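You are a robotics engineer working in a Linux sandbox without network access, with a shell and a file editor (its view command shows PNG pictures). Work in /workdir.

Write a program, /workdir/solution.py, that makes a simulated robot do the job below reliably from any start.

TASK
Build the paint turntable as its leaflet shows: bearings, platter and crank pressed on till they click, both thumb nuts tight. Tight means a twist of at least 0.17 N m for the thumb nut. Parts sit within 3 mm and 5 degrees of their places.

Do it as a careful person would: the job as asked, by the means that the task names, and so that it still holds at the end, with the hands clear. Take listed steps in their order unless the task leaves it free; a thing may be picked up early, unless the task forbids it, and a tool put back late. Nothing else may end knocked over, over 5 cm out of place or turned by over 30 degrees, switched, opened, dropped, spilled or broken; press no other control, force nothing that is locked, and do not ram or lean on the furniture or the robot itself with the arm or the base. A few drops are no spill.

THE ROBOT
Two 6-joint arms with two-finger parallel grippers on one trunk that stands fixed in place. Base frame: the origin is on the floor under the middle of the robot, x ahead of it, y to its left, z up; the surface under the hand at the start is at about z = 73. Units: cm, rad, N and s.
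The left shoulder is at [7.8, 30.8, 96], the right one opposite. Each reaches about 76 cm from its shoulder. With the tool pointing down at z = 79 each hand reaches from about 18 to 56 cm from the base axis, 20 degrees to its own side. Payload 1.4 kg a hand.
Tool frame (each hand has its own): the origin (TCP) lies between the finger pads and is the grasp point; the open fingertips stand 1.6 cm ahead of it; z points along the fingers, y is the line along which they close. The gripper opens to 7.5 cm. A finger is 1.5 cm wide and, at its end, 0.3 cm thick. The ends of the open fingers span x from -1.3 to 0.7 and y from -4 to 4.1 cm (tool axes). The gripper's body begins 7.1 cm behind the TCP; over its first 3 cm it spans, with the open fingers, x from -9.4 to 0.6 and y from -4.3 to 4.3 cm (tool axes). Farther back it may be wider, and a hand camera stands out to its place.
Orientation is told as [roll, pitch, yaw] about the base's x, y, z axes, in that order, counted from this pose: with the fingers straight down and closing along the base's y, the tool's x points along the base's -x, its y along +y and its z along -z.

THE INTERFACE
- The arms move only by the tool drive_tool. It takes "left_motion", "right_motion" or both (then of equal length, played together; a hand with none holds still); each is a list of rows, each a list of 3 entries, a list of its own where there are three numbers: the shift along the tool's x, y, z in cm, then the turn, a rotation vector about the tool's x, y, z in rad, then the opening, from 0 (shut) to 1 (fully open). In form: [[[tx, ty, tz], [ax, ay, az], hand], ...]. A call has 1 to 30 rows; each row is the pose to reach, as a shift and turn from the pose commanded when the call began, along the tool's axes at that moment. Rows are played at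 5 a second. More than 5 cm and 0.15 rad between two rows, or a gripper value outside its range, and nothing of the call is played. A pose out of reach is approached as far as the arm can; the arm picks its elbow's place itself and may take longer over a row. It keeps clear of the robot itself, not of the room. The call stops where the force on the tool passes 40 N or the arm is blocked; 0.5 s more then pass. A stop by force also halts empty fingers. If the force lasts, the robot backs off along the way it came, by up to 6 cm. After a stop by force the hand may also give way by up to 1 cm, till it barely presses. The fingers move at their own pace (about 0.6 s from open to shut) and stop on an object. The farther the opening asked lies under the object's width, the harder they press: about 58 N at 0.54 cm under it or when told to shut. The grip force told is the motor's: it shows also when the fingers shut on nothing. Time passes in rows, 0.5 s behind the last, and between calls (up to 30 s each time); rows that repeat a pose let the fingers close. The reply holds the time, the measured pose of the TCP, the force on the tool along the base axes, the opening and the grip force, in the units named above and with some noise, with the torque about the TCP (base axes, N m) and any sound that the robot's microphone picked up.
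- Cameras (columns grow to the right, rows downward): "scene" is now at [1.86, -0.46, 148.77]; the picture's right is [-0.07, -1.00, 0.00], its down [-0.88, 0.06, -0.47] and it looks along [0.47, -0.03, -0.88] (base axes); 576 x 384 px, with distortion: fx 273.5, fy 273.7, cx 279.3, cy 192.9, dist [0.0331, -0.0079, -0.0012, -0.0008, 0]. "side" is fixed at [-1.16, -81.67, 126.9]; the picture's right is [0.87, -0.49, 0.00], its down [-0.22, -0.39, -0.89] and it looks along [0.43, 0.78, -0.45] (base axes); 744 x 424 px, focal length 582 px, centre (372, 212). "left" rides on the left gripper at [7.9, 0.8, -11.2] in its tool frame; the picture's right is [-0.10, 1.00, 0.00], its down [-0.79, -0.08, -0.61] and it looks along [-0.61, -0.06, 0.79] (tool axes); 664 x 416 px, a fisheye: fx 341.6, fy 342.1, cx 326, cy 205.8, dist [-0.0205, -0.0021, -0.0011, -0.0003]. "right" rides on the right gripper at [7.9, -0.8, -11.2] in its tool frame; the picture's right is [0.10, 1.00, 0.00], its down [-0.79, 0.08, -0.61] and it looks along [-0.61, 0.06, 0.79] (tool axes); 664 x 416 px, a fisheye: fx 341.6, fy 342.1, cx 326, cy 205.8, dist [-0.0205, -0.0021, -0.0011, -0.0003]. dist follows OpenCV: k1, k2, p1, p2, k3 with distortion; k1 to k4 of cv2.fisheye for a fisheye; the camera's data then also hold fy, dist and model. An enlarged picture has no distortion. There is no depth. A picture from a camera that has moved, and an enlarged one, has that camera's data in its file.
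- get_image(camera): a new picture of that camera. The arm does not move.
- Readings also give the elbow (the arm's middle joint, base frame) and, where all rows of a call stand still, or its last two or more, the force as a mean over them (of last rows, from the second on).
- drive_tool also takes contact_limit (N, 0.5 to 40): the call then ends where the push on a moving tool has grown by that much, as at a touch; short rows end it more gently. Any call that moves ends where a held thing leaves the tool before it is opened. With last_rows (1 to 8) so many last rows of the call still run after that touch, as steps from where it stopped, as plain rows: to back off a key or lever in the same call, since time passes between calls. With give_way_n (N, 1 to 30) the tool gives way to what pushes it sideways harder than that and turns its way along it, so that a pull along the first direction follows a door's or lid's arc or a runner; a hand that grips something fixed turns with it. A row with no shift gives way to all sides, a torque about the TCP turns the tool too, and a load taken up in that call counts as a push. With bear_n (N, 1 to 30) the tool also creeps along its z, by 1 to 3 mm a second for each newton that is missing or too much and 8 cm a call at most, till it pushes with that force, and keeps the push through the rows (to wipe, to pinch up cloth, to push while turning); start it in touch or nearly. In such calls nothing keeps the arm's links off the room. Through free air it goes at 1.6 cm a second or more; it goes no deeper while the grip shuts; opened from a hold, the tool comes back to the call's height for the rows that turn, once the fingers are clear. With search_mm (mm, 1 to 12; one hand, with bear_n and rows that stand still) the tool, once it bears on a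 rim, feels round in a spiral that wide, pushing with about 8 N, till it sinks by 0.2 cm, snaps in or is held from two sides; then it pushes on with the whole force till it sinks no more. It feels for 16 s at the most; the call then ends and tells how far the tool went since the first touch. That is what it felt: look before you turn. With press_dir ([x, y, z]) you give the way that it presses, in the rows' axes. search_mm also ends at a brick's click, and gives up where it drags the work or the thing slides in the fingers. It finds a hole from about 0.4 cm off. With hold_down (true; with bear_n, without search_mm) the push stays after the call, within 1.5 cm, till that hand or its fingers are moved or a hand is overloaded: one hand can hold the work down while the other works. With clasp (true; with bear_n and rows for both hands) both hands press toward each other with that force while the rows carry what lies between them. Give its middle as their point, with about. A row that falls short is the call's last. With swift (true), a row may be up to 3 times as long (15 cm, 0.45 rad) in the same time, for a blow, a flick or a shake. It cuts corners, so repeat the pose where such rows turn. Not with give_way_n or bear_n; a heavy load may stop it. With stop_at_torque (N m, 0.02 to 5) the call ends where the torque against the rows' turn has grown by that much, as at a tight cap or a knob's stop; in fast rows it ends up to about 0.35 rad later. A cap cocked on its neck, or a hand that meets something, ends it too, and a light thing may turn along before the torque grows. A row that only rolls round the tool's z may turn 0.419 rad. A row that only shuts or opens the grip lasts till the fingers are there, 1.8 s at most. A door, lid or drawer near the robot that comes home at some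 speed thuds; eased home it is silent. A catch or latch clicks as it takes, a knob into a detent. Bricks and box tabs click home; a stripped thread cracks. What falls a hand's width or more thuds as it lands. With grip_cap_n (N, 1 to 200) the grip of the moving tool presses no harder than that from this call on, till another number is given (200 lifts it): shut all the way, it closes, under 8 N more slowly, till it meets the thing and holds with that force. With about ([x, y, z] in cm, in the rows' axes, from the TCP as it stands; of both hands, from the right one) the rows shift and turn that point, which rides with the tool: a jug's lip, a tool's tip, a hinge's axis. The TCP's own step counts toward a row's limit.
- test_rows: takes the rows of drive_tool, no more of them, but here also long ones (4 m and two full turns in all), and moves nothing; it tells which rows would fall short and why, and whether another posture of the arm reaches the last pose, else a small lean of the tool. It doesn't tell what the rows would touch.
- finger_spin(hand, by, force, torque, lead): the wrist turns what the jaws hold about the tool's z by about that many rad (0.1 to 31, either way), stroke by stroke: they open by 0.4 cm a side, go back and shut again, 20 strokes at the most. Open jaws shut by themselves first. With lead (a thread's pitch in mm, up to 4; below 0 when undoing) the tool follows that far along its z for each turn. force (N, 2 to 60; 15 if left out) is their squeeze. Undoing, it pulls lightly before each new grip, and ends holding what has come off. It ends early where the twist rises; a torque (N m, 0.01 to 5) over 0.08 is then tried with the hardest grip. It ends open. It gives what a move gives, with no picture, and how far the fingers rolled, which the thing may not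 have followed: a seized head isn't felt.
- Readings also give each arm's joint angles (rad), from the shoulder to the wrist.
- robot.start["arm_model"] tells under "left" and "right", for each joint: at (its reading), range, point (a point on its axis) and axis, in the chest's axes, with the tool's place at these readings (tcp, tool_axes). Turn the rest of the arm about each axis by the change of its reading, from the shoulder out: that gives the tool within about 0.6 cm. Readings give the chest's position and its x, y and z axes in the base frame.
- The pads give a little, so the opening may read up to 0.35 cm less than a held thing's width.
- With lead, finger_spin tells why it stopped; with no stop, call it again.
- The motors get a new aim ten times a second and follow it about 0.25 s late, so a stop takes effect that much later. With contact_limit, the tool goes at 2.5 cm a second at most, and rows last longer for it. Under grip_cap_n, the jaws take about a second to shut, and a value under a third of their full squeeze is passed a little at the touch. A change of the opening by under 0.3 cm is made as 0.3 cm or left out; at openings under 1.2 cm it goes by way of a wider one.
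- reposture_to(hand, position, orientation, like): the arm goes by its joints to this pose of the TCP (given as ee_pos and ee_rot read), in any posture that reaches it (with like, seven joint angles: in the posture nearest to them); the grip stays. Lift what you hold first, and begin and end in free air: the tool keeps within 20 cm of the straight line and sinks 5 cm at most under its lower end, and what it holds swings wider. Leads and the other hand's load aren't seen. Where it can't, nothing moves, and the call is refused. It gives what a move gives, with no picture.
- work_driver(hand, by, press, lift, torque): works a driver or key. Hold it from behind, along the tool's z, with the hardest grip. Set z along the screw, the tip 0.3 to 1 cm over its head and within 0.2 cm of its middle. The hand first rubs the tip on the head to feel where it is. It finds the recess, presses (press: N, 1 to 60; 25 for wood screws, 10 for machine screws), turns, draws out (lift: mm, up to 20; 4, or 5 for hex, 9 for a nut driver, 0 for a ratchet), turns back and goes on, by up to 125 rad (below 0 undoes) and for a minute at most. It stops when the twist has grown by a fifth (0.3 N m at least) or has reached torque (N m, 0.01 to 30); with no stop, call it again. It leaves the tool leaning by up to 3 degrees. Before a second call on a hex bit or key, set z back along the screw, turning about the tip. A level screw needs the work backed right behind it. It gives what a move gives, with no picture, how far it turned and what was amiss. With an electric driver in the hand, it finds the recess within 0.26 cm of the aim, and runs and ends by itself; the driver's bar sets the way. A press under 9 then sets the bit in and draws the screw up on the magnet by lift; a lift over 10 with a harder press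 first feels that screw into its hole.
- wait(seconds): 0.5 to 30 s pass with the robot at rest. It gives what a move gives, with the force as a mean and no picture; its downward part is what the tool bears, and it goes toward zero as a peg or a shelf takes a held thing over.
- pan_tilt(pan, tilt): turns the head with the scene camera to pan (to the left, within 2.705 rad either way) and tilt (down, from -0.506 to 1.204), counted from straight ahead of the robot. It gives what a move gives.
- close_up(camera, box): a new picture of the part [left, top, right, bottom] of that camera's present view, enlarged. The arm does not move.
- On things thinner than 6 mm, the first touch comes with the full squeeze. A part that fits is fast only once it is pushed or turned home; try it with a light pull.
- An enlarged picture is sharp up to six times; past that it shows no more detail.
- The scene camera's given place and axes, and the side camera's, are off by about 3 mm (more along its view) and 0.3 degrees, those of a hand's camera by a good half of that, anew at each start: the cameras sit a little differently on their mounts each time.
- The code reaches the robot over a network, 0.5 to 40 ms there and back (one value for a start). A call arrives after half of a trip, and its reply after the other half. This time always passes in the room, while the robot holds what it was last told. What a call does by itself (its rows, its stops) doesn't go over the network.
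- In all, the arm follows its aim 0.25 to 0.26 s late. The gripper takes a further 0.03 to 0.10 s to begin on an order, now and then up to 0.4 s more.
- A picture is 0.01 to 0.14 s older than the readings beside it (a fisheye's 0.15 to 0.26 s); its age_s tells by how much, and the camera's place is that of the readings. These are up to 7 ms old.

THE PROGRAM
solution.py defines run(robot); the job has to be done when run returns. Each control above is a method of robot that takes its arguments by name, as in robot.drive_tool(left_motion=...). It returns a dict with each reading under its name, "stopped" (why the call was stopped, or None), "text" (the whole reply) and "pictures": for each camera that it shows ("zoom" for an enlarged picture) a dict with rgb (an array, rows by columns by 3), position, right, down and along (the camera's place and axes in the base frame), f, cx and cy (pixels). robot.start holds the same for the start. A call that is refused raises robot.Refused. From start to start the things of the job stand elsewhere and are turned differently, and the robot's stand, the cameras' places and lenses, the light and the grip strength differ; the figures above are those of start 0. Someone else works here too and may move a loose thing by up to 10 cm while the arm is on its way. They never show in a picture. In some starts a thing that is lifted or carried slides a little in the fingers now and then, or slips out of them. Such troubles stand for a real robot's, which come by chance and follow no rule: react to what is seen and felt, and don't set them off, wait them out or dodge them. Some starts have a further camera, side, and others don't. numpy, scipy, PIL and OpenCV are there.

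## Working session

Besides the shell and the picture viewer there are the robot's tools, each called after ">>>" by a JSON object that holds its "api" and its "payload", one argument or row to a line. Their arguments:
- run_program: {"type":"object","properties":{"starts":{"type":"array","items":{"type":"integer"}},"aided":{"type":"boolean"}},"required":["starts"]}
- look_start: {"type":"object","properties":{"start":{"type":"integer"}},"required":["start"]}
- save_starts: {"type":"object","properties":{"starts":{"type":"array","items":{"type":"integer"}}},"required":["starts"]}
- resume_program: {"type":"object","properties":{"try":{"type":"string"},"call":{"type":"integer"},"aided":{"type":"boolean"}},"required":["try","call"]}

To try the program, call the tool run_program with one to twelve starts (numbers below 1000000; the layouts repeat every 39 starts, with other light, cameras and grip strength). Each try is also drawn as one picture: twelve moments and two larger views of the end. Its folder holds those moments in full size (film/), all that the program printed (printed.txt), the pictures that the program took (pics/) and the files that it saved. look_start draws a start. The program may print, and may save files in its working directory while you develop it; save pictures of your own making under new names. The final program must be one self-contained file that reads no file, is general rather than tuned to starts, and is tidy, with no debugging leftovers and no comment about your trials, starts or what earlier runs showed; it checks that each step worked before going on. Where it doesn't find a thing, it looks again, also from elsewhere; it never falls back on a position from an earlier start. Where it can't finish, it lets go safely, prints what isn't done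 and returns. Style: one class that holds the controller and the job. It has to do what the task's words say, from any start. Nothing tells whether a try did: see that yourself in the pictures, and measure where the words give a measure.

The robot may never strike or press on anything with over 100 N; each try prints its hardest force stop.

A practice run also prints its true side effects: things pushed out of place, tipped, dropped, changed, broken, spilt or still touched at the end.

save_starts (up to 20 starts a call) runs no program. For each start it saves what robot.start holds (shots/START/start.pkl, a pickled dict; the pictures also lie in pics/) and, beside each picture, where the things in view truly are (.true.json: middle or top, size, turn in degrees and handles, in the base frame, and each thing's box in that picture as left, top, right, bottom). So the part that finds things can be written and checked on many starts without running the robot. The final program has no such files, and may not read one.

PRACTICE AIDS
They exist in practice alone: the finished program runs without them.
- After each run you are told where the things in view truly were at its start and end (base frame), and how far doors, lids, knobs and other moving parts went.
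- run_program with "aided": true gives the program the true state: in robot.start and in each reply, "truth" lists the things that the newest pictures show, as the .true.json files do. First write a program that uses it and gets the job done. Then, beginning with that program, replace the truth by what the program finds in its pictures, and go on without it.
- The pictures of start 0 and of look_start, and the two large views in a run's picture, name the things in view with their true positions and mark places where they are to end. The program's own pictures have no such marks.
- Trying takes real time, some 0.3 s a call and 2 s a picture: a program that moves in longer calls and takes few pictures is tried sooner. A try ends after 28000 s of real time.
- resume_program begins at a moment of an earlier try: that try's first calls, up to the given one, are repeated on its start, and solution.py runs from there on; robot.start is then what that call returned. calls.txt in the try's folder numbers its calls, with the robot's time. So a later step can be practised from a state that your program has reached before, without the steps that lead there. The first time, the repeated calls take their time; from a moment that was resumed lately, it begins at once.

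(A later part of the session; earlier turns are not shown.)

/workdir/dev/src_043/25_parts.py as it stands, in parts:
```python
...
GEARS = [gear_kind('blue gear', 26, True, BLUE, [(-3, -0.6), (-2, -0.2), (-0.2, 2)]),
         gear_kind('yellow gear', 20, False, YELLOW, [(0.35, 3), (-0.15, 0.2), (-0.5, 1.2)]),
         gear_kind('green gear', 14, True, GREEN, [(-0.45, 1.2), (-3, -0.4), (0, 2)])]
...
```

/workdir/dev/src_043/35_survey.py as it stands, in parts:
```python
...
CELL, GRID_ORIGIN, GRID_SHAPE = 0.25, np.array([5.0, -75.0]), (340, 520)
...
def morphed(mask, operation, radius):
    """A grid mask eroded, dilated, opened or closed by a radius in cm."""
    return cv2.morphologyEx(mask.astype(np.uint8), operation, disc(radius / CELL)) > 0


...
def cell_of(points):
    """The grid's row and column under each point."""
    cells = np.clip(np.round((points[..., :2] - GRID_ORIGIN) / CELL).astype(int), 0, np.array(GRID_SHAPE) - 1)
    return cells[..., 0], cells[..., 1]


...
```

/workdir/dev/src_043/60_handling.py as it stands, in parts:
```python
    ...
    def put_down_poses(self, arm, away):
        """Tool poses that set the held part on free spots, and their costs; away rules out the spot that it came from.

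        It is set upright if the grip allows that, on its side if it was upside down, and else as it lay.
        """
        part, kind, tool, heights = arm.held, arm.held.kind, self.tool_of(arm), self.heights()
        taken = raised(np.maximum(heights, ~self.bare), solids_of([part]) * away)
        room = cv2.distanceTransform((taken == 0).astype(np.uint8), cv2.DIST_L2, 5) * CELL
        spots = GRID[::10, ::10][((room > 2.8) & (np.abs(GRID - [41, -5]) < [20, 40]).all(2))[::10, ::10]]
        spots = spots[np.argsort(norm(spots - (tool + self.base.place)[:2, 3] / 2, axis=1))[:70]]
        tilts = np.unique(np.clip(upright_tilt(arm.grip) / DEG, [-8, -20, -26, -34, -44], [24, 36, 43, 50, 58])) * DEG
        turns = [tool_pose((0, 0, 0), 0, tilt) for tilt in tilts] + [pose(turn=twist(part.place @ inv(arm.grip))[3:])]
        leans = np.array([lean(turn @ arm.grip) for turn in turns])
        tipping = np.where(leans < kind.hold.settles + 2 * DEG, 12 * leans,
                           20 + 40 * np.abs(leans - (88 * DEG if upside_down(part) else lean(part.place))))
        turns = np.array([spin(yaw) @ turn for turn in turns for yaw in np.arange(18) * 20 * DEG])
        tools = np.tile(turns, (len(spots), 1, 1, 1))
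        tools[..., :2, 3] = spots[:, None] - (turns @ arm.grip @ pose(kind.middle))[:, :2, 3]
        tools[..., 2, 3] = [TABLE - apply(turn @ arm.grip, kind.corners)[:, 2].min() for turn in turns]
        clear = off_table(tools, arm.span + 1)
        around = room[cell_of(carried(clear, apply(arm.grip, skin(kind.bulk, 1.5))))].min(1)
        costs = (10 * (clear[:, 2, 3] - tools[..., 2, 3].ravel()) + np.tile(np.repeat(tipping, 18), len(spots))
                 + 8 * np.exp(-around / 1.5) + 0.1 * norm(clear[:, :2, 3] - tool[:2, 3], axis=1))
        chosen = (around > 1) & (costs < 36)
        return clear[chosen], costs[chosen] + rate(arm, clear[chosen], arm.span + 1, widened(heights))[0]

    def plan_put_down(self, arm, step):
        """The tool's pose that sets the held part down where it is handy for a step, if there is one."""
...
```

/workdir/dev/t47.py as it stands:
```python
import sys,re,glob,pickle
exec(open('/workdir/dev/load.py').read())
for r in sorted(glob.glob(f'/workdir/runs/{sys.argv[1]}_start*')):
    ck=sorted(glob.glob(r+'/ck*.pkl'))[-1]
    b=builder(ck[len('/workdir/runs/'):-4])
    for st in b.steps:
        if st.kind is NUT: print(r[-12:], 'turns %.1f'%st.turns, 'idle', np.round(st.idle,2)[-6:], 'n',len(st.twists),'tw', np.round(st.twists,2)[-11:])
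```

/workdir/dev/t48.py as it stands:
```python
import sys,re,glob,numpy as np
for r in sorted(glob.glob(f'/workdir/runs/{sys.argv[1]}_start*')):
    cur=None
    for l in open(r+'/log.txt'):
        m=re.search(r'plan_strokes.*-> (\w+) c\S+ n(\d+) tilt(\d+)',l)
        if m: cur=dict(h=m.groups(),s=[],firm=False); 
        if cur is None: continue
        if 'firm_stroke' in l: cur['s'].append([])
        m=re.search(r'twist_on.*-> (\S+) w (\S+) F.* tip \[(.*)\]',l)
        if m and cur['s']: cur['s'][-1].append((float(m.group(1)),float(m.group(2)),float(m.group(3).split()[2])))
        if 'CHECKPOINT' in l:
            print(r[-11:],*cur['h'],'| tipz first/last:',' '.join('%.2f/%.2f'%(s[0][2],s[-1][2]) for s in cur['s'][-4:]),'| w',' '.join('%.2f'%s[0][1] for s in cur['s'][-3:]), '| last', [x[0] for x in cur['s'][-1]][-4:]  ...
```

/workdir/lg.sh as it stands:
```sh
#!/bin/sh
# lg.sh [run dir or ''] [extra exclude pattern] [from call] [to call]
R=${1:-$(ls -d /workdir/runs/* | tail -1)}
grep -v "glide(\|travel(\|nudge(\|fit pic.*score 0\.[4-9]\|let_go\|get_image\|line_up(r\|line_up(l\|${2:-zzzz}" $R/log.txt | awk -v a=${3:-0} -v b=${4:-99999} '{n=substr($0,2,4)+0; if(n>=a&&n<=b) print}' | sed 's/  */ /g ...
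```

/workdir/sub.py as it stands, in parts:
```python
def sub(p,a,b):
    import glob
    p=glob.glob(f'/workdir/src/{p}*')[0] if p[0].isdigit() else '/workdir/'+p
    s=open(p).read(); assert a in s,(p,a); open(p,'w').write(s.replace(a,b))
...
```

View /workdir/pics/m.png

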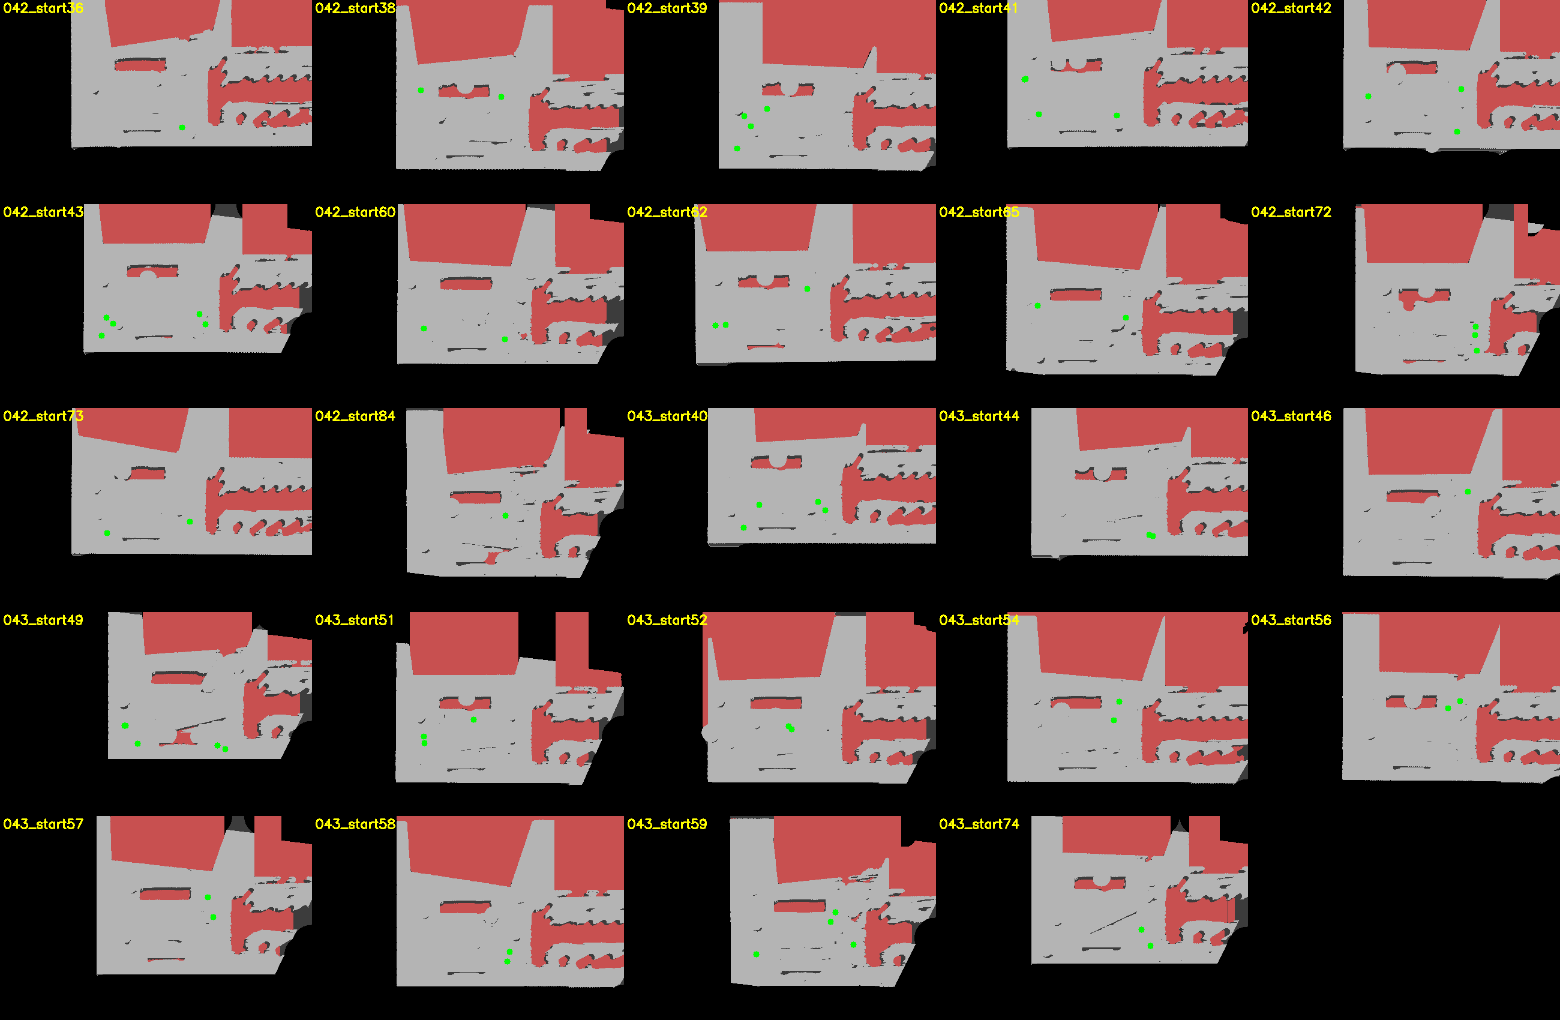

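```bash
cd /workdir && cat > _e.py <<'EOF'
from sub import *
sub('60',"""        chosen = (around > 1) & (costs < 36)
        return""","""        chosen = (around > 1) & (costs < 36)
        inland = cv2.distanceTransform(morphed(self.bare, cv2.MORPH_CLOSE, 8).astype(np.uint8), cv2.DIST_L2, 5) * CELL
        costs += (50 if kind in GEARS else 12) * np.exp(-inland[cell_of(clear[:, :3, 3])] / 4)
        return""")
sub('60',"""        It is set upright if the grip allows that, on its side if it was upside down, and else as it lay.
""","""        It is set upright if the grip allows that, on its side if it was upside down, and else as it lay. Spots near
        the table's edge cost more, most of all for a gear, which may roll.
""")
EOF
python _e.py; ./lg.sh runs/043_start40 zzzz 780 880 | cut -c1-230; cat src/75_nuts.py
```

```text
[780 1063.2] inspect(left, thumb nut) seat 2.95 base [57.52 -7.47 74.6 ] -98.7 w 3.84
[781 1065.0] firm_stroke(left, thumb nut, arr, [58.94 1.92 77.48])
[782 1068.4] twist_on(left, [58.94 1.92 77.48]) -> 0.10 w 2.23 F [5.3, -2.8, 9.4] tip [0.25 0.14 0.54]
[783 1070.3] twist_on(left, [58.94 1.92 77.48]) -> 0.09 w 2.23 F [-5.8, 2.1, 12.3] tip [0.09 0.04 0.41]
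[784 1072.0] twist_on(left, [58.94 1.92 77.48]) -> 0.12 w 2.24 F [-5.8, 3.0, 11.9] tip [0.06 -0.06 0.44]
[789 1079.1] inspect(left, thumb nut) seat 2.92 base [57.53 -7.46 74.62] -98.6 w 3.83
[790 1080.8] firm_stroke(left, thumb nut, arr, [58.93 1.94 77.47])
[791 1084.2] twist_on(left, [58.93 1.94 77.47]) -> 0.16 w 2.25 F [4.9, -2.4, 10.7] tip [0.23 0.18 0.77]
[792 1086.1] twist_on(left, [58.93 1.94 77.47]) -> 0.15 w 2.25 F [-6.2, 3.4, 13.2] tip [0.15 0.03 0.63]
[793 1087.8] twist_on(left, [58.93 1.94 77.47]) -> 0.15 w 2.25 F [-7.1, 2.6, 11.9] tip [0.1 -0.03 0.67]
[798 1095.3] inspect(left, thumb nut) seat 2.91 base [57.52 -7.41 74.62] -98.6 w 3.76
[799 1097.0] firm_stroke(left, thumb nut, arr, [58.93 1.99 77.45])
[800 1100.3] twist_on(left, [58.93 1.99 77.45]) -> 0.12 w 2.25 F [4.6, -3.9, 9.8] tip [0.23 0.19 0.54]
[801 1102.3] twist_on(left, [58.93 1.99 77.45]) -> 0.12 w 2.25 F [-6.4, 3.3, 11.8] tip [0.07 0.06 0.41]
[802 1104.0] twist_on(left, [58.93 1.99 77.45]) -> 0.16 w 2.25 F [-7.2, 3.2, 11.5] tip [0.02 -0.04 0.42]
[807 1111.4] inspect(left, thumb nut) seat 2.89 base [57.53 -7.35 74.61] -98.4 w 3.85
[808 1113.0] firm_stroke(left, thumb nut, arr, [58.91 2.05 77.45])
[809 1116.7] twist_on(left, [58.91 2.05 77.45]) -> 0.08 w 2.23 F [5.6, -3.1, 9.6] tip [0.49 0.03 0.71]
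[810 1119.1] > drive_tool stopped in row 7 (left hand): the arm was blocked; the commanded pose is now the measured one stopped in row 7 (left hand): the arm was blocked;
[810 1119.1] !! firm_stroke Setback the left arm stopped: stopped in row 7 (left hand): the arm was blocked; the commanded pose is now the measured one w0 [(3.25, 3.85), 
[810 1119.1] PRINT Setback: the left arm stopped: stopped in row 7 (left hand): the arm was blocked; the commanded pose is now the measured one.
[810 1119.1] free_hands()
[814 1124.3] > reposture_to None 
[814 1124.3] anchor(left) tcp [58.13 2.6 82.37] w 3.23 F [-0.2, 0.4, -0.3]
[814 1124.3] survey([-0.12,1.12])
[816 1130.9] > pan_tilt None 
[822 1130.9] collect(ns, arr)
[822 1130.9] =collect missing 
[822 1130.9] =survey missing base [57.53 -7.35 74.6 ] -98.4
[822 1130.9] carry_out(thumb nut)
[822 1130.9] screw_down(thumb nut)
[822 1130.9] plan_strokes(thumb nut) -> left c16.9 n9 tilt40 
[825 1141.9] inspect(left, thumb nut) seat 2.87 base [57.69 -7.12 74.64] -98.1 w 3.83
[826 1144.1] firm_stroke(left, thumb nut, arr, [59.01 2.29 77.44])
[827 1145.0] lower(left, 0.39) tcp [58.34 1.72 80.09] w 3.83 F [-0.5, 0.8, 1.2]
[828 1148.3] twist_on(left, [59.01 2.29 77.44]) -> 0.13 w 2.23 F [3.1, -3.8, 12.9] tip [0.16 -0.18 1.08]
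[829 1150.3] twist_on(left, [59.01 2.29 77.44]) -> 0.13 w 2.23 F [-6.9, 2.8, 13.4] tip [-0. -0.26 0.92]
[830 1152.1] twist_on(left, [59.01 2.29 77.44]) -> 0.14 w 2.23 F [-6.3, 2.4, 12.3] tip [0. -0.36 0.96]
[835 1159.6] inspect(left, thumb nut) seat 2.86 base [57.55 -7.44 74.61] -98.6 w 3.83
[836 1161.4] firm_stroke(left, thumb nut, arr, [58.95 1.95 77.41])
[837 1164.9] twist_on(left, [58.95 1.95 77.41]) -> 0.15 w 2.25 F [4.1, -3.0, 11.1] tip [0.4 0.06 0.89]
[838 1166.8] twist_on(left, [58.95 1.95 77.41]) -> 0.15 w 2.25 F [-6.5, 2.3, 11.9] tip [0.22 -0.1 0.72]
[839 1168.5] twist_on(left, [58.95 1.95 77.41]) -> 0.16 w 2.25 F [-5.7, 2.5, 11.4] tip [0.17 -0.21 0.75]
[844 1176.0] inspect(left, thumb nut) seat 2.84 base [57.56 -7.45 74.62] -98.6 w 3.85
[845 1177.8] firm_stroke(left, thumb nut, arr, [58.95 1.95 77.39])
[846 1181.3] twist_on(left, [58.95 1.95 77.39]) -> 0.13 w 2.25 F [4.9, -3.1, 10.9] tip [0.28 0.09 0.57]
[847 1183.2] twist_on(left, [58.95 1.95 77.39]) -> 0.12 w 2.25 F [-5.0, 2.3, 11.9] tip [0.13 -0.02 0.43]
[848 1184.9] twist_on(left, [58.95 1.95 77.39]) -> 0.13 w 2.25 F [-5.1, 2.2, 11.4] tip [0.06 -0.07 0.44]
[853 1192.0] inspect(left, thumb nut) seat 2.82 base [57.56 -7.43 74.63] -98.5 w 3.76
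[854 1193.7] firm_stroke(left, thumb nut, arr, [58.95 1.97 77.39])
[855 1197.0] twist_on(left, [58.95 1.97 77.39]) -> 0.12 w 2.23 F [4.1, -3.1, 10.2] tip [0.3 0.17 0.55]
[856 1199.0] twist_on(left, [58.95 1.97 77.39]) -> 0.15 w 2.23 F [-6.1, 2.6, 12.3] tip [0.12 0. 0.41]
[857 1200.7] twist_on(left, [58.95 1.97 77.39]) -> 0.13 w 2.24 F [-5.4, 3.3, 11.2] tip [0.04 -0.07 0.43]
[862 1208.2] inspect(left, thumb nut) seat 2.78 base [57.59 -7.34 74.59] -97.7 w 3.84
[863 1209.9] firm_stroke(left, thumb nut, arr, [58.83 2.06 77.38])
[864 1210.8] lower(left, 0.65) tcp [58.69 2.24 79.94] w 3.84 F [-1.6, 0.5, 2.1]
[865 1214.3] twist_on(left, [58.83 2.06 77.38]) -> 0.17 w 2.24 F [4.2, -2.7, 9.6] tip [0.58 -0.03 0.89]
[866 1216.8] > drive_tool stopped in row 7 (left hand): the arm was blocked; the commanded pose is now the measured one stopped in row 7 (left hand): the arm was blocked;
[866 1216.8] !! firm_stroke Setback the left arm stopped: stopped in row 7 (left hand): the arm was blocked; the commanded pose is now the measured one w0 [(3.25, 3.84), 
[866 1216.8] PRINT Setback: the left arm stopped: stopped in row 7 (left hand): the arm was blocked; the commanded pose is now the measured one.
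[866 1216.8] free_hands()
[870 1221.9] > reposture_to None 
[870 1221.9] anchor(left) tcp [58.35 2.5 82.26] w 3.23 F [-0.4, 1.1, -0.3]
[870 1221.9] survey([0.10,1.00])
[872 1228.7] > pan_tilt None 
[878 1228.7] collect(ns, arr)
[878 1228.7] =collect missing 
[878 1228.7] =survey missing base [57.59 -7.34 74.6 ] -97.7
[878 1228.7] carry_out(thumb nut)
[878 1228.7] screw_down(thumb nut)
[878 1228.7] plan_strokes(thumb nut) -> left c16.9 n9 tilt40 

    # ------------------------------------------------------------ the thumb nuts

    def plan_strokes(self, step):
        """The arm and the grips, in clockwise order, with which a nut is turned best."""
        obstacles, best = self.obstacles(step.part), SimpleNamespace(cost=np.inf)
        for arm in self.arms:
            for tilt in TILTS[2:]:
                holds = np.array([lifted(grip_pose(NUT, 0, -k * STROKE_STEP, tilt), 0.22) for k in range(48)])
                costs, angles = rate(arm, self.base.place @ step.seat @ holds, STROKE_OPENING, obstacles)
                for count in (21, 17, 13, 9, 7, 5):
                    runs = (np.arange(48)[:, None] + np.arange(count)) % 48
                    totals = costs[runs].max(1) + 60 / count + (tilt / 0.25) ** 2 + 2 * np.abs(angles[runs, 5].mean(1))
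                    totals[np.abs(np.diff(angles[runs], axis=1)).max((1, 2)) > 0.4] = np.inf
                    cost, chosen = totals.min() + self.parked(arm), runs[totals.argmin()]
                    if cost < best.cost:
                        best = SimpleNamespace(arm=arm, cost=cost, holds=holds[chosen], angles=angles[chosen])
        if np.isinf(best.cost):
            raise Setback('the thumb nut is out of reach')
        return best

    def stroke(self, arm, path, opening, squeeze, force=0.0, speed=14):
        """Shuts or opens the fingers and then turns the hand along a path while it bears down with a force."""
        jacobians = forward(arm, path + arm.offset)[1]
        way = np.sign(np.gradient(path, axis=0)) * (np.ptp(path, axis=0) > 0.15 * DEG)
        aims = path + arm.sag + way * arm.friction - force * jacobians[:, 2] / STIFFNESS
        self.play(arm, [arm.aim] + self.paced(arm, aims, speed), opening, squeeze)

    def twist_on(self, arm, point):
        """The torque in N m that the hand reads against a clockwise turn about the vertical through a point."""
        lever = (self.tool_of(arm)[:3, 3] - point) / 100
        return (self.reply[arm.name + '_wrist_torque'] + np.cross(lever, self.reply[arm.name + '_wrist_force']))[2]

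    def firm_stroke(self, arm, step, path, centre):
        """Turns a nut bit by bit, bearing down to keep the base still, and notes the twist beyond the idle reading."""
        too_high = (self.tool_of(arm) - forward(arm, path[0] + arm.offset)[0])[2, 3]
        if abs(too_high) > 0.28:
            self.lower(arm, too_high)
        force = min(13, 7 * DEG / np.abs(self.speeds_of(arm, centre)[2] / STIFFNESS).max())
        while len(path) > 1 and not tight(step.twists):
            count = 1 if step.proofs or max(step.twists[-4:], default=0) > 0.12 else 3
            self.stroke(arm, path[:count + 1], 0, FULL_GRIP, force, 6)
            step.twists.append(self.twist_on(arm, centre) - np.median(step.idle or [0.14]))
            path = path[count:]
        self.relax(arm)
        if tight(step.twists):
            step.proofs, step.twists = step.proofs + 1, []

    def screw_down(self, step):
        """Runs a nut down with light strokes, in which the pads would slip, and tightens it with firm ones."""
        plan = self.plan_strokes(step)
        arm, part, sweep = plan.arm, step.part, (len(plan.holds) - 1) * STROKE_STEP / (2 * np.pi)
        self.hover(arm, self.base.place @ step.seat @ plan.holds[0], 2.5, plan.angles[0], STROKE_OPENING)
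        for _ in range(int(10 / sweep)):
            nut = self.inspect(arm, step) @ pose(part.seat[:3, 3])
            path, back = (solve_joints(arm, lifted(nut, height) @ plan.holds, plan.angles, arm.offset)[0]
                          for height in (0, 0.8))
            self.glide(arm, nut @ plan.holds[0], 4)
            if step.twists or step.proofs or step.turns >= 6.5 or (part.seat - step.seat)[2, 3] <= 0.18:
                self.firm_stroke(arm, step, path, nut[:3, 3])
            else:
                self.stroke(arm, path, 0, 8, 2)
                step.idle.append(self.twist_on(arm, nut[:3, 3]))
            step.turns += sweep
            if step.proofs == PROOFS:
                part.seat = step.seat
                self.relax(arm, STROKE_OPENING, 2)
                self.rise(arm, 2.5)
                return
            reached = norm(path - arm.read, axis=1).argmin()
            self.stroke(arm, np.vstack([arm.read, back[reached::-1]]), STROKE_OPENING, 8)
        raise Setback('the thumb nut does not get tight')
```

```bash
cd /workdir && python dev/t47.py 043 | cut -c1-220 | head -40; python dev/t48.py 043 | cut -c1-220 | head -40; for r in runs/043_*; do echo $r $(grep -o 'heard: [a-z, ]*' $r/log.txt | sort | uniq -c | tr '\n' ';'); done
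```

```text
/043_start40 turns 6.5 idle [0.14 0.18 0.13 0.14 0.14 0.17] n 0 tw []
/043_start40 turns 6.7 idle [0.19 0.14 0.15 0.16 0.15 0.17] n 0 tw []
/043_start44 turns 6.7 idle [0.08 0.09 0.1  0.09 0.17 0.12] n 0 tw []
/043_start44 turns 7.1 idle [0.1  0.07 0.09 0.08 0.07 0.11] n 0 tw []
/043_start46 turns 6.7 idle [0.11 0.15 0.15 0.09 0.14 0.11] n 0 tw []
/043_start46 turns 6.7 idle [0.11 0.12 0.12 0.13 0.05 0.11] n 0 tw []
/043_start49 turns 0.0 idle [] n 0 tw []
/043_start49 turns 0.0 idle [] n 0 tw []
/043_start51 turns 6.7 idle [0.09 0.09 0.09 0.13 0.07 0.06] n 0 tw []
/043_start51 turns 6.7 idle [0.12 0.12 0.08 0.1  0.07 0.1 ] n 0 tw []
/043_start52 turns 6.7 idle [0.05 0.08 0.07 0.11 0.09 0.09] n 0 tw []
/043_start52 turns 6.7 idle [0.07 0.05 0.07 0.08 0.06 0.06] n 0 tw []
/043_start54 turns 6.7 idle [0.07 0.11 0.08 0.12 0.09 0.1 ] n 0 tw []
/043_start54 turns 6.7 idle [0.11 0.06 0.06 0.08 0.1  0.08] n 0 tw []
/043_start56 turns 6.7 idle [0.11 0.04 0.1  0.11 0.08 0.11] n 0 tw []
/043_start56 turns 6.7 idle [0.11 0.13 0.12 0.14 0.08 0.13] n 0 tw []
/043_start57 turns 6.7 idle [0.09 0.08 0.11 0.11 0.09 0.09] n 0 tw []
/043_start57 turns 6.7 idle [0.09 0.13 0.08 0.07 0.08 0.07] n 0 tw []
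/043_start58 turns 6.7 idle [0.11 0.09 0.1  0.11 0.07 0.08] n 0 tw []
/043_start58 turns 6.7 idle [0.1  0.1  0.09 0.09 0.05 0.05] n 0 tw []
/043_start59 turns 6.7 idle [0.09 0.1  0.06 0.1  0.1  0.09] n 0 tw []
/043_start59 turns 6.7 idle [0.09 0.09 0.06 0.05 0.08 0.05] n 0 tw []
/043_start74 turns 6.7 idle [0.1  0.08 0.09 0.08 0.1  0.08] n 0 tw []
/043_start74 turns 6.7 idle [0.08 0.06 0.1  0.09 0.1  0.09] n 0 tw []
043_start40 left 9 40 | tipz first/last: 0.84/0.84 0.75/0.75 | w 2.24 2.24 | last [0.55]
043_start40 right 17 24 | tipz first/last: 0.73/0.65 0.52/0.45 0.40/0.28 0.45/0.45 | w 2.24 2.27 2.24 | last [0.45]
043_start44 right 21 0 | tipz first/last: 0.48/0.51 0.54/0.58 0.50/0.54 0.28/0.28 | w 2.26 2.26 2.23 | last [0.43]
043_start44 right 21 0 | tipz first/last: 0.30/0.30 0.60/0.60 | w 2.23 2.26 | last [0.47]
043_start46 right 21 0 | tipz first/last: 0.56/0.52 0.59/0.53 0.59/0.60 0.56/0.52 | w 2.24 2.26 2.24 | last [0.26, 0.44]
043_start46 right 21 0 | tipz first/last: 0.46/0.40 0.40/0.36 0.48/0.45 0.45/0.45 | w 2.24 2.26 2.24 | last [0.49]
043_start51 right 21 0 | tipz first/last: 0.15/0.15 0.22/0.26 0.22/0.22 | w 2.24 2.24 2.24 | last [0.44]
043_start51 right 21 0 | tipz first/last: 0.39/0.42 0.41/0.42 0.52/0.55 0.47/0.47 | w 2.24 2.28 2.24 | last [0.49]
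043_start52 right 21 8 | tipz first/last: 0.44/0.46 0.56/0.55 0.56/0.57 0.60/0.60 | w 2.22 2.22 2.22 | last [0.49]
043_start52 right 21 0 | tipz first/last: 0.55/0.48 0.56/0.49 0.47/0.50 0.56/0.56 | w 2.26 2.26 2.22 | last [0.43]
043_start54 right 21 8 | tipz first/last: 0.64/0.57 0.65/0.57 0.60/0.54 0.62/0.62 | w 2.22 2.26 2.26 | last [0.46]
043_start54 right 21 0 | tipz first/last: 0.46/0.27 0.55/0.33 0.42/0.27 0.45/0.45 | w 2.26 2.26 2.26 | last [0.46]
043_start56 right 21 0 | tipz first/last: 0.45/0.45 0.36/0.37 0.41/0.44 0.48/0.48 | w 2.22 2.24 2.26 | last [0.44]
043_start56 right 21 0 | tipz first/last: 0.25/0.21 0.32/0.27 0.21/0.20 0.09/0.09 | w 2.27 2.24 2.26 | last [0.4]
043_start57 right 21 0 | tipz first/last: 0.49/0.46 0.35/0.32 0.50/0.53 0.48/0.45 | w 2.24 2.24 2.24 | last [0.35, 0.46]
043_start57 right 21 8 | tipz first/last: 0.36/0.34 0.41/0.34 0.47/0.47 | w 2.24 2.27 2.24 | last [0.36]
043_start58 right 21 8 | tipz first/last: 0.61/0.59 0.44/0.42 0.23/0.26 0.45/0.45 | w 2.24 2.26 2.26 | last [0.49]
043_start58 right 21 0 | tipz first/last: 0.46/0.36 0.40/0.32 0.45/0.46 0.50/0.50 | w 2.24 2.24 2.26 | last [0.41]
043_start59 right 21 0 | tipz first/last: 0.44/0.35 0.43/0.30 0.55/0.54 0.51/0.51 | w 2.25 2.25 2.24 | last [0.39]
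043_start59 right 21 0 | tipz first/last: 0.58/0.55 0.58/0.58 | w 2.23 2.28 | last [0.51]
043_start74 right 21 8 | tipz first/last: 0.18/0.22 0.46/0.49 0.37/0.40 0.33/0.33 | w 2.26 2.22 2.26 | last [0.42]
043_start74 right 21 8 | tipz first/last: 0.47/0.53 0.48/0.50 0.38/0.45 0.62/0.62 | w 2.26 2.26 2.26 | last [0.56]
runs/043_start40 5 heard: snap;
runs/043_start44 5 heard: snap;
runs/043_start46 5 heard: snap;
runs/043_start49 3 heard: snap; 1 heard: thud;
runs/043_start51 5 heard: snap;
runs/043_start52 5 heard: snap;
runs/043_start54 5 heard: snap;
runs/043_start56 5 heard: snap;
runs/043_start57 5 heard: snap;
runs/043_start58 5 heard: snap;
runs/043_start59 5 heard: snap;
runs/043_start74 5 heard: snap;
```

```bash
cd /workdir && ./lg.sh runs/043_start40 zzzz 878 925 | cut -c1-200; echo; ./lg.sh runs/043_start51 zzzz 905 960 | cut -c1-260
```

```text
[878 1228.7] collect(ns, arr)
[878 1228.7] =collect missing 
[878 1228.7] =survey missing base [57.59 -7.34 74.6 ] -97.7
[878 1228.7] carry_out(thumb nut)
[878 1228.7] screw_down(thumb nut)
[878 1228.7] plan_strokes(thumb nut) -> left c16.9 n9 tilt40 
[881 1239.6] inspect(left, thumb nut) seat 2.78 base [57.78 -7.06 74.58] -97.2 w 3.83
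[882 1241.8] firm_stroke(left, thumb nut, arr, [58.97 2.34 77.37])
[883 1245.1] twist_on(left, [58.97 2.34 77.37]) -> 0.51 w 2.24 F [4.6, -4.3, 9.6] tip [0.22 -0.19 0.84]
[888 1251.4] inspect(left, thumb nut) seat 2.82 base [57.66 -7.3 74.41] -97.8 w 3.84
[889 1253.0] firm_stroke(left, thumb nut, arr, [58.94 2.07 77.31])
[890 1255.9] twist_on(left, [58.94 2.07 77.31]) -> 0.55 w 2.24 F [3.7, -3.9, 9.0] tip [0.3 0.41 0.75]
[894 1261.6] CHECKPOINT 894
[894 1261.6] carry_out(thumb nut)
[894 1261.6] fetch(thumb nut)
[894 1261.6] pick(right thumb nut c2.4 w2.4 o4.2 tilt8 at [39.35 -32.6 73. ] lean 0)
[903 1278.2] close_in(right, [38.88 -32.78 73.98], 0.50)
[907 1282.0] =close_in w 4.24 F [-1.2, 0.9, -1.2] d(mm) [-0.21 -0.07 0.51]
[911 1286.1] place(right, thumb nut)
[911 1286.1] enter(right, thumb nut)
[911 1286.1] carry_to(right, thumb nut)
[914 1291.7] observe(right, True) w 2.25 F [-6.6, -2.6, 0.0] part [9.87 -0.19 5.89] lean 0.4 hd -151.2
[925 1302.5] observe(right, False) w 2.25 F [-5.1, -1.9, -1.1] part [9.4 -0.12 3.57] lean 1.3 hd -151.7

[910 1400.0] =close_in w 6.27 F [-2.1, -2.3, 0.5] d(mm) [-0.92 0.01 -1.71]
[914 1404.1] place(right, crank)
[914 1404.1] enter(right, crank)
[914 1404.1] carry_to(right, crank)
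[918 1408.7] observe(right, True) w 4.42 F [3.4, 3.2, -0.7] part [3.75 -0.51 6.11] lean 0.4 hd 50.0
[928 1418.7] observe(right, False) w 4.42 F [-1.9, -0.2, -1.5] part [3.76 0.29 4.61] lean 0.2 hd 50.2
[929 1420.6] lower(right, 0.61, 1.00) tcp [37.2 -15.29 80.21] w 4.42 F [-4.1, -1.5, 1.7] part [3.88 -0.07 3.91] lean 1.1 hd 50.1
[930 1422.2] sink(right, crank, 3.20) w 4.42 F [4.1, 1.6, 6.9] part [3.93 -0.05 3.9 ] lean 0.5 hd 50.1
[932 1423.2] observe(right) w 4.42 F [3.8, 2.0, 6.6] part [3.91 -0.05 3.97] lean 0.5 hd 50.2
[932 1423.2] twist_in(right, [35.91 -10.69 74.42], crank, [3.91 -0.05 3.97])
[933 1425.3] sink(right, crank, 3.20, 1.09) w 4.42 F [0.8, 0.3, 9.9] part [3.71 -0.09 3.9 ] lean 0.7 hd 61.2
[934 1426.9] sink(right, crank, 3.20, 1.30) w 4.42 F [0.8, -0.1, 10.6] part [3.7 -0.05 3.86] lean 0.8 hd 73.3
[935 1428.5] > drive_tool stopped in row 5 (right hand): the force on the tool passed its limit at 40 N (the readings are from after the stop); the commanded pose is now 
[935 1428.5] !! glide Setback the right arm stopped: stopped in row 5 (right hand): the force on the tool passed its limit at 40 N (the readings are from after the stop);
[935 1428.5] PRINT Setback: the right arm stopped: stopped in row 5 (right hand): the force on the tool passed its limit at 40 N (the readings are from after the stop); t
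[935 1428.5] free_hands()
[939 1433.7] > reposture_to None 
[939 1433.7] anchor(right) tcp [37.46 -14.55 83.59] w 4.42 F [-0.2, -0.2, 0.3]
[939 1433.7] put_down(right)
[939 1433.7] plan_put_down(right, None) -> [44.88 -12.51 74.89] w 4.42 F [-0.2, -0.2, 0.3]
[942 1441.1] lower(right, 0.86, 1) tcp [44.36 -12.62 74.72] w 4.42 F [-4.0, -1.0, 4.5] part [1.48 8.42 -1.52] lean 1.2 hd -5.2
[946 1446.5] survey([-0.12,1.12])
[948 1452.2] > pan_tilt None 
[954 1452.2] collect(ns, arr)
[954 1452.2] =collect missing 
[954 1452.2] =survey missing base [35.91 -10.69 74.6 ] -84.6
[954 1452.2] carry_out(crank)
[954 1452.2] fetch(crank)
[954 1452.2] pick(right crank c1.3 w4.5 o6.3 tilt0 at [44.71 -11.23 73.02] lean 0)
```

```bash
cd /workdir && ./lg.sh runs/043_start59 zzzz 400 500 | cut -c1-240; cat src/65_placing.py src/80_job.py
```

```text
[402 466.4] inspect(right, sleeve) seat 0.00 base [38.53 -18.93 74.68] -90.1 w 2.48
[403 468.2] CHECKPOINT 403
[403 468.2] carry_out(cover)
[403 468.2] fetch(cover)
[403 468.2] pick(right cover c1.4 w3.2 o5.0 tilt0 at [27.02 -19.01 74.25] lean 0)
[410 478.1] close_in(right, [27.03 -19.07 74.72], 0.50)
[413 481.2] =close_in w 4.97 F [-0.9, -1.3, -0.6] d(mm) [-1.53 -1. -1.35]
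[415 484.9] > drive_tool stopped in row 6 (right hand): the held thing left the tool; the commanded pose is now the measured one stopped in row 6 (right hand): the held t
[415 484.9] !! glide Setback the right arm stopped: stopped in row 6 (right hand): the held thing left the tool; the commanded pose is now the measured one w0 [(4.97, 7.5
[415 484.9] PRINT Setback: the right arm stopped: stopped in row 6 (right hand): the held thing left the tool; the commanded pose is now the measured one.
[415 484.9] free_hands()
[419 489.8] > reposture_to None 
[419 489.8] anchor(right) tcp [27.47 -18.81 83.83] w 0.0 F [0.4, 0.6, -0.9]
[419 489.8] survey([-0.12,1.12])
[421 496.9] > pan_tilt None 
[427 496.9] collect(ns, arr)
[427 496.9] =collect missing 
[427 496.9] =survey missing base [38.53 -18.93 74.6 ] -90.1
[427 496.9] carry_out(cover)
[427 496.9] fetch(cover)
[427 496.9] set_aside([cover], cover)
[427 496.9] pick(left cover c49.3 w3.2 o5.0 tilt24 at [27.89 -18.39 74.65] lean 0)
[437 518.3] close_in(left, [27.91 -18.49 75.06], 0.50)
[440 521.9] lower(left, 0.30) tcp [27.89 -18.02 75.97] w 5.0 F [-4.7, 8.6, 2.1]
[440 521.9] =close_in w 5.0 F [-4.7, 8.6, 2.1] d(mm) [-0.55 1.04 -1.82]
[445 527.1] put_down(left, cover)
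[445 527.1] plan_put_down(left, cover) -> [32.17 -0.29 74.93] w 3.12 F [-1.0, 1.5, -3.2]
[448 535.3] lower(left, 0.65, 1) tcp [32.07 -0.21 74.84] w 3.12 F [-2.7, 3.1, 4.6] part [-19.07 -5.99 -1.39] lean 0.7 hd 130.0
[452 540.9] survey()
[454 547.0] > pan_tilt None 
[460 547.0] collect(ns, arr)
[460 547.0] =collect missing 
[460 547.0] =survey missing base [38.53 -18.93 74.6 ] -90.1
[460 547.0] pick(right cover c1.9 w3.2 o5.0 tilt1 at [31.97 -0.08 73.12] lean 1)
[467 564.7] close_in(right, [32.13 0.01 73.98], 0.50)
[470 568.4] lower(right, 0.33) tcp [32.28 0.09 75.35] w 5.03 F [-2.3, -2.7, 2.3]
[471 569.3] lower(right, 0.22) tcp [32.29 0.08 75.34] w 5.03 F [-3.2, -1.4, 1.1]
[472 570.3] lower(right, 0.21) tcp [32.25 0.01 75.22] w 5.03 F [-3.1, -3.1, 2.0]
[472 570.3] =close_in w 5.03 F [-3.1, -3.1, 2.0] d(mm) [0.39 -0.62 0.9 ]
[474 573.9] > drive_tool stopped in row 6 (right hand): the held thing left the tool; the commanded pose is now the measured one stopped in row 6 (right hand): the held t
[474 573.9] !! glide Setback the right arm stopped: stopped in row 6 (right hand): the held thing left the tool; the commanded pose is now the measured one w0 [(5.03, 5.6
[474 573.9] PRINT Setback: the right arm stopped: stopped in row 6 (right hand): the held thing left the tool; the commanded pose is now the measured one.
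[474 573.9] free_hands()
[478 579.0] > reposture_to None 
[478 579.0] anchor(right) tcp [32.36 -0.02 83.26] w 0.0 F [-0.9, -0.1, -0.5]
[478 579.0] survey([0.10,1.00])
[480 585.1] > pan_tilt None 
[486 585.1] collect(ns, arr)
[486 585.1] =collect missing 
[486 585.1] =survey missing base [38.53 -18.93 74.6 ] -90.1
[486 585.1] carry_out(cover)
[486 585.1] fetch(cover)
[486 585.1] pick(right cover c6.3 w3.2 o5.0 tilt8 at [32.39 0.26 73.08] lean 0)
[493 600.4] close_in(right, [35.63 3.05 74.08], 0.50)
[493 600.4] =close_in w 4.97 F [0.4, 1.2, 2.2] d(mm) [-0.4 -0.19 0.64]
[497 604.6] place(right, cover)
[497 604.6] enter(right, cover)
[497 604.6] carry_to(right, cover)
[500 610.6] fit pic500 score 0.37 n 230 d(mm) [-0.01 0.11 0.3 ] (deg) [0.01 0.12 0.06] at [38.3 -19.19 80.24] lean 1.3
[500 610.6] fit pic500 score 0.37 n 229 d(mm) [-0.03 0.11 0.33] (deg) [0.03 0.13 0.06] at [38.3 -19.19 80.24] lean 1.3
[500 610.6] fit pic500 score 0.00 n 0 d(mm) [0. 0. 0.] (deg) [0. 0. -0.] at [38.58 -14.67 74.09] lean 0.3
[500 610.6] fit pic500 score 0.00 n 0 d(mm) [-0. 0. 0.] (deg) [-0. 0. -0.] at [38.58 -19.32 74.11] lean 0.3
[500 610.6] fit pic500 score 0.00 n 0 d(mm) [0. 0. 0.] (deg) [0. -0. 0.] at [38.57 -22.76 74.13] lean 0.3
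[500 610.6] observe(right, True) w 3.14 F [1.5, 0.5, 1.9] part [0.29 -0.28 5.63] lean 1.2 hd -0.2

    # ------------------------------------------------------------ putting in place

    def see_base(self, arm, view, guess, reach, spread, without=None):
        """Measures the base, and how the gears on it are turned."""
        tool = self.tool_of(arm)
        blockers = self.own_fingers(arm) + ([(tool @ arm.grip, arm.held.kind.bulk)] if arm.held else [])
        match, gears = fit(view, [guess], self.assembly((), without), reach, spread, blockers), []
        for gear in [] if self.fitted(COVER) else self.fitted(*GEARS):
            if gear is without or norm(gear.place[:2, 3] - tool[:2, 3]) > 9:
                continue
            turns = [match.place @ gear.seat @ spin(gear.kind.period * share) for share in (0, 0.25, 0.5, 0.75)]
            teeth = fit(view, turns, gear.kind.patches, 0.4, [0.2, 0.2, 0.05, 0.01, 0.01, 0.1], blockers)
            if teeth.score > 0.3 and teeth.count > 50:
                gear.seat = pose(gear.seat[:3, 3]) @ spin(heading(inv(match.place) @ teeth.place))
                gears.append(gear)
        if gears:
            match = fit(view, [match.place], self.assembly(gears, without), 0.4, spread, blockers)
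        if match.score < 0.19:
            raise Setback('the base is not where it was')
        self.set_base(match.place)
        return match.place

    def look_at_work(self, arm):
        """A picture of the held part and of what lies under it."""
        return self.look(arm, apply(self.tool_of(arm), PAD + [1.5, 0, 1]), 12 if arm.held.kind is COVER else 7.5)

    def observe(self, arm, base, roughly=False):
        """Measures the held part and the base in one picture. Returns the base's pose and the part's pose on it."""
        self.check_hold(arm)
        view = self.look_at_work(arm)
        self.see_grip(arm, view, 0.6 if roughly else 0.2)
        spread = [0.5, 0.5, 0.3, 0.01, 0.01, 0.02] if roughly else [0.12, 0.12, 0.1, 0.005, 0.005, 0.005]
        base = self.see_base(arm, view, base, 1.5 if roughly else 0.5, spread)
        return base, inv(base) @ self.tool_of(arm) @ arm.grip

    def carry_to(self, arm, step):
        """Brings the held part over its seat, turned as suits the arm and its camera best."""
        kind = step.kind
        turns = [0] if kind is COVER else np.arange(36) * 10 * DEG
        holds = np.array([spin(turn) @ inv(arm.grip) for turn in turns])
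        tools = self.nearly_seated(step) @ holds
        costs, angles = rate(arm, tools, kind.hold.width + 1, self.obstacles())
        over = self.base.place @ pose((step.seat[0, 3], 0, step.entry + 2.3)) @ holds
        costs[solve_joints(arm, over, angles, arm.offset)[1] < 0.03] = np.inf
        if kind in KEYED:
            costs += 0.5 * np.minimum(np.max([np.roll(costs, k) for k in range(-3, 4)], 0), 60)
        crosswise = tools[:, :3, 1] @ self.base.place[:3, 1]
        k = np.argmin(costs + 0.2 * norm(angles - arm.read, axis=1) + 1.5 * crosswise ** 2)
        if np.isinf(costs[k]):
            raise Setback(f'the {kind.name} does not reach its place in this grip')
        self.travel(arm, solve_joints(arm, over[k], angles[k], arm.offset)[0][0])

    def come_beside(self, arm, step):
        """Sets a held gear down beside its neighbour with a tooth facing a gap, so that they can mesh sideways."""
        kind, base = step.kind, self.base.place
        neighbour, = self.fitted(GEARS[GEARS.index(kind) - 1])
        beside = np.array([step.seat[0, 3] + 0.55, 0, step.entry + 0.18])
        for attempt in range(5):
            base, local = self.observe(arm, base, attempt == 0)
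            meshing = (0.5 - heading(neighbour.seat) / neighbour.kind.period) * kind.period
            turn = wrap(meshing - heading(local), kind.period)
            if (np.abs(local[:3, 3] - beside) < [0.3, 0.15, 0.15]).all() and abs(turn) < 0.06:
                return
            if local[2, 3] > 1.4:
                self.glide(arm, base @ pose(beside + 0.7 * UP) @ spin(heading(local) + turn) @ inv(arm.grip), 4)
            self.glide(arm, base @ pose(beside) @ spin(heading(local) + turn) @ inv(arm.grip), 3, free=False)

    def line_up(self, arm, step):
        """Sets the held part just over the mouth of its seat, by the camera. Returns what was seen there last."""
        kind, base = step.kind, self.base.place
        gap = 0.12 if kind in GEARS[1:] else 0.55 if kind is COVER else 0.35
        for attempt in range(8):
            base, local = self.observe(arm, base, attempt == 0 and kind not in GEARS[1:])
            now, turn = base @ local, wrap(-heading(local)) if kind is COVER else None
            mouth = base @ pose((step.seat[0, 3], 0, step.entry)) @ spin(heading(local) + (turn or 0))
            arc = self.speeds_of(arm, now[:3, 3])[:3, 1]
            arc /= arc[2]
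            above = now[2, 3] - mouth[2, 3]
            miss, turn_miss = norm(mouth[:3, 3] + above * arc - now[:3, 3]), 9 * abs(turn or 0)
            if above < -0.1 and miss < 0.25 and kind in GEARS[1:]:
                break
            askew = lean(local) > (0.02 if kind is COVER else 0.04)
            if askew or abs(above - gap - 0.1) > 0.3 or miss > 0.45 or turn_miss > 0.3:
                self.glide(arm, pose(gap * arc) @ mouth @ inv(arm.grip), 4)
                turn = turn and wrap(heading(mouth) - heading(self.tool_of(arm) @ arm.grip))
            elif max(miss, turn_miss) < 0.05 + 0.008 * attempt:
                break
            self.nudge(arm, arm.grip[:3, 3], mouth[:3, 3], turn, 9)
        return base, inv(base) @ self.tool_of(arm) @ arm.grip

    # ------------------------------------------------------------ the job

    def prepare(self):
        """Finds the kit and calibrates both arms on the base."""
        self.survey()
        for arm in self.arms[::-1]:
            self.calibrate(arm)

    def carry_out(self, step):
        """Does whatever is left of a step of the leaflet."""
        if step.doubted:
            self.second_opinion(step)
        if not step.part:
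            self.place(self.fetch(step), step)
        if step.kind is NUT and step.proofs < PROOFS:
            self.screw_down(step)
        if step.kind in CLICKING and not self.clicked:
            self.press(step)
        for arm in self.arms:
            if not self.parked(arm):
                self.rise(arm, 3)

    def free_hands(self):
        """Lifts the hands off whatever they touch, and sets down what they still hold."""
        for arm in self.arms:
            if self.parked(arm):
                continue
            if arm.held and self.clicked:
                self.leave(arm, self.step)
            self.relax(arm, 0 if arm.held else arm.width + 1, 3)
            if arm.width < 0.3:
                arm.held = None
            lowest = apply(self.tool_of(arm), hand_points(arm.width))[:, 2].min()
            if lowest < TABLE + 8:
                self.rise(arm, min(TABLE + 9 - lowest, HOVER), 5)
            self.anchor(arm)
            if arm.held:
                self.put_down(arm)

    def persist(self, action, *arguments):
        """Carries out an action; after a setback it frees the hands, looks afresh and tries again."""
        for attempt, head in enumerate(HEAD_POSES):
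            try:
                if attempt:
                    self.free_hands()
                    self.survey(head)
                action(*arguments)
                return True
            except self.troubles as reason:
                print(f'Setback: {reason}.')
        return False

    def build(self):
        """Works through the leaflet in its order, takes the hands clear and tells how it went."""
        if self.persist(self.prepare):
            for step in self.steps:
                self.step, self.clicked, self.tried, self.absent = step, False, [], []
                self.owed += step.kind in CLICKING
                for arm in self.arms:
                    arm.berth = 0.0
                step.done = self.persist(self.carry_out, step)
                if not step.done:
                    break
        for _ in range(3):
            try:
                if not all(step.done for step in self.steps):
                    self.free_hands()
                self.park(self.arms)
                break
            except self.troubles as reason:
                print(f'Setback: {reason}.')
        undone = [step.kind.name for step in self.steps if not step.done]
        if self.owed > 0 and not undone:
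            undone.append('a push fit that popped out has not clicked again')
        print('Not done: ' + ', '.join(undone) + '.' if undone else 'The turntable is built.')
```

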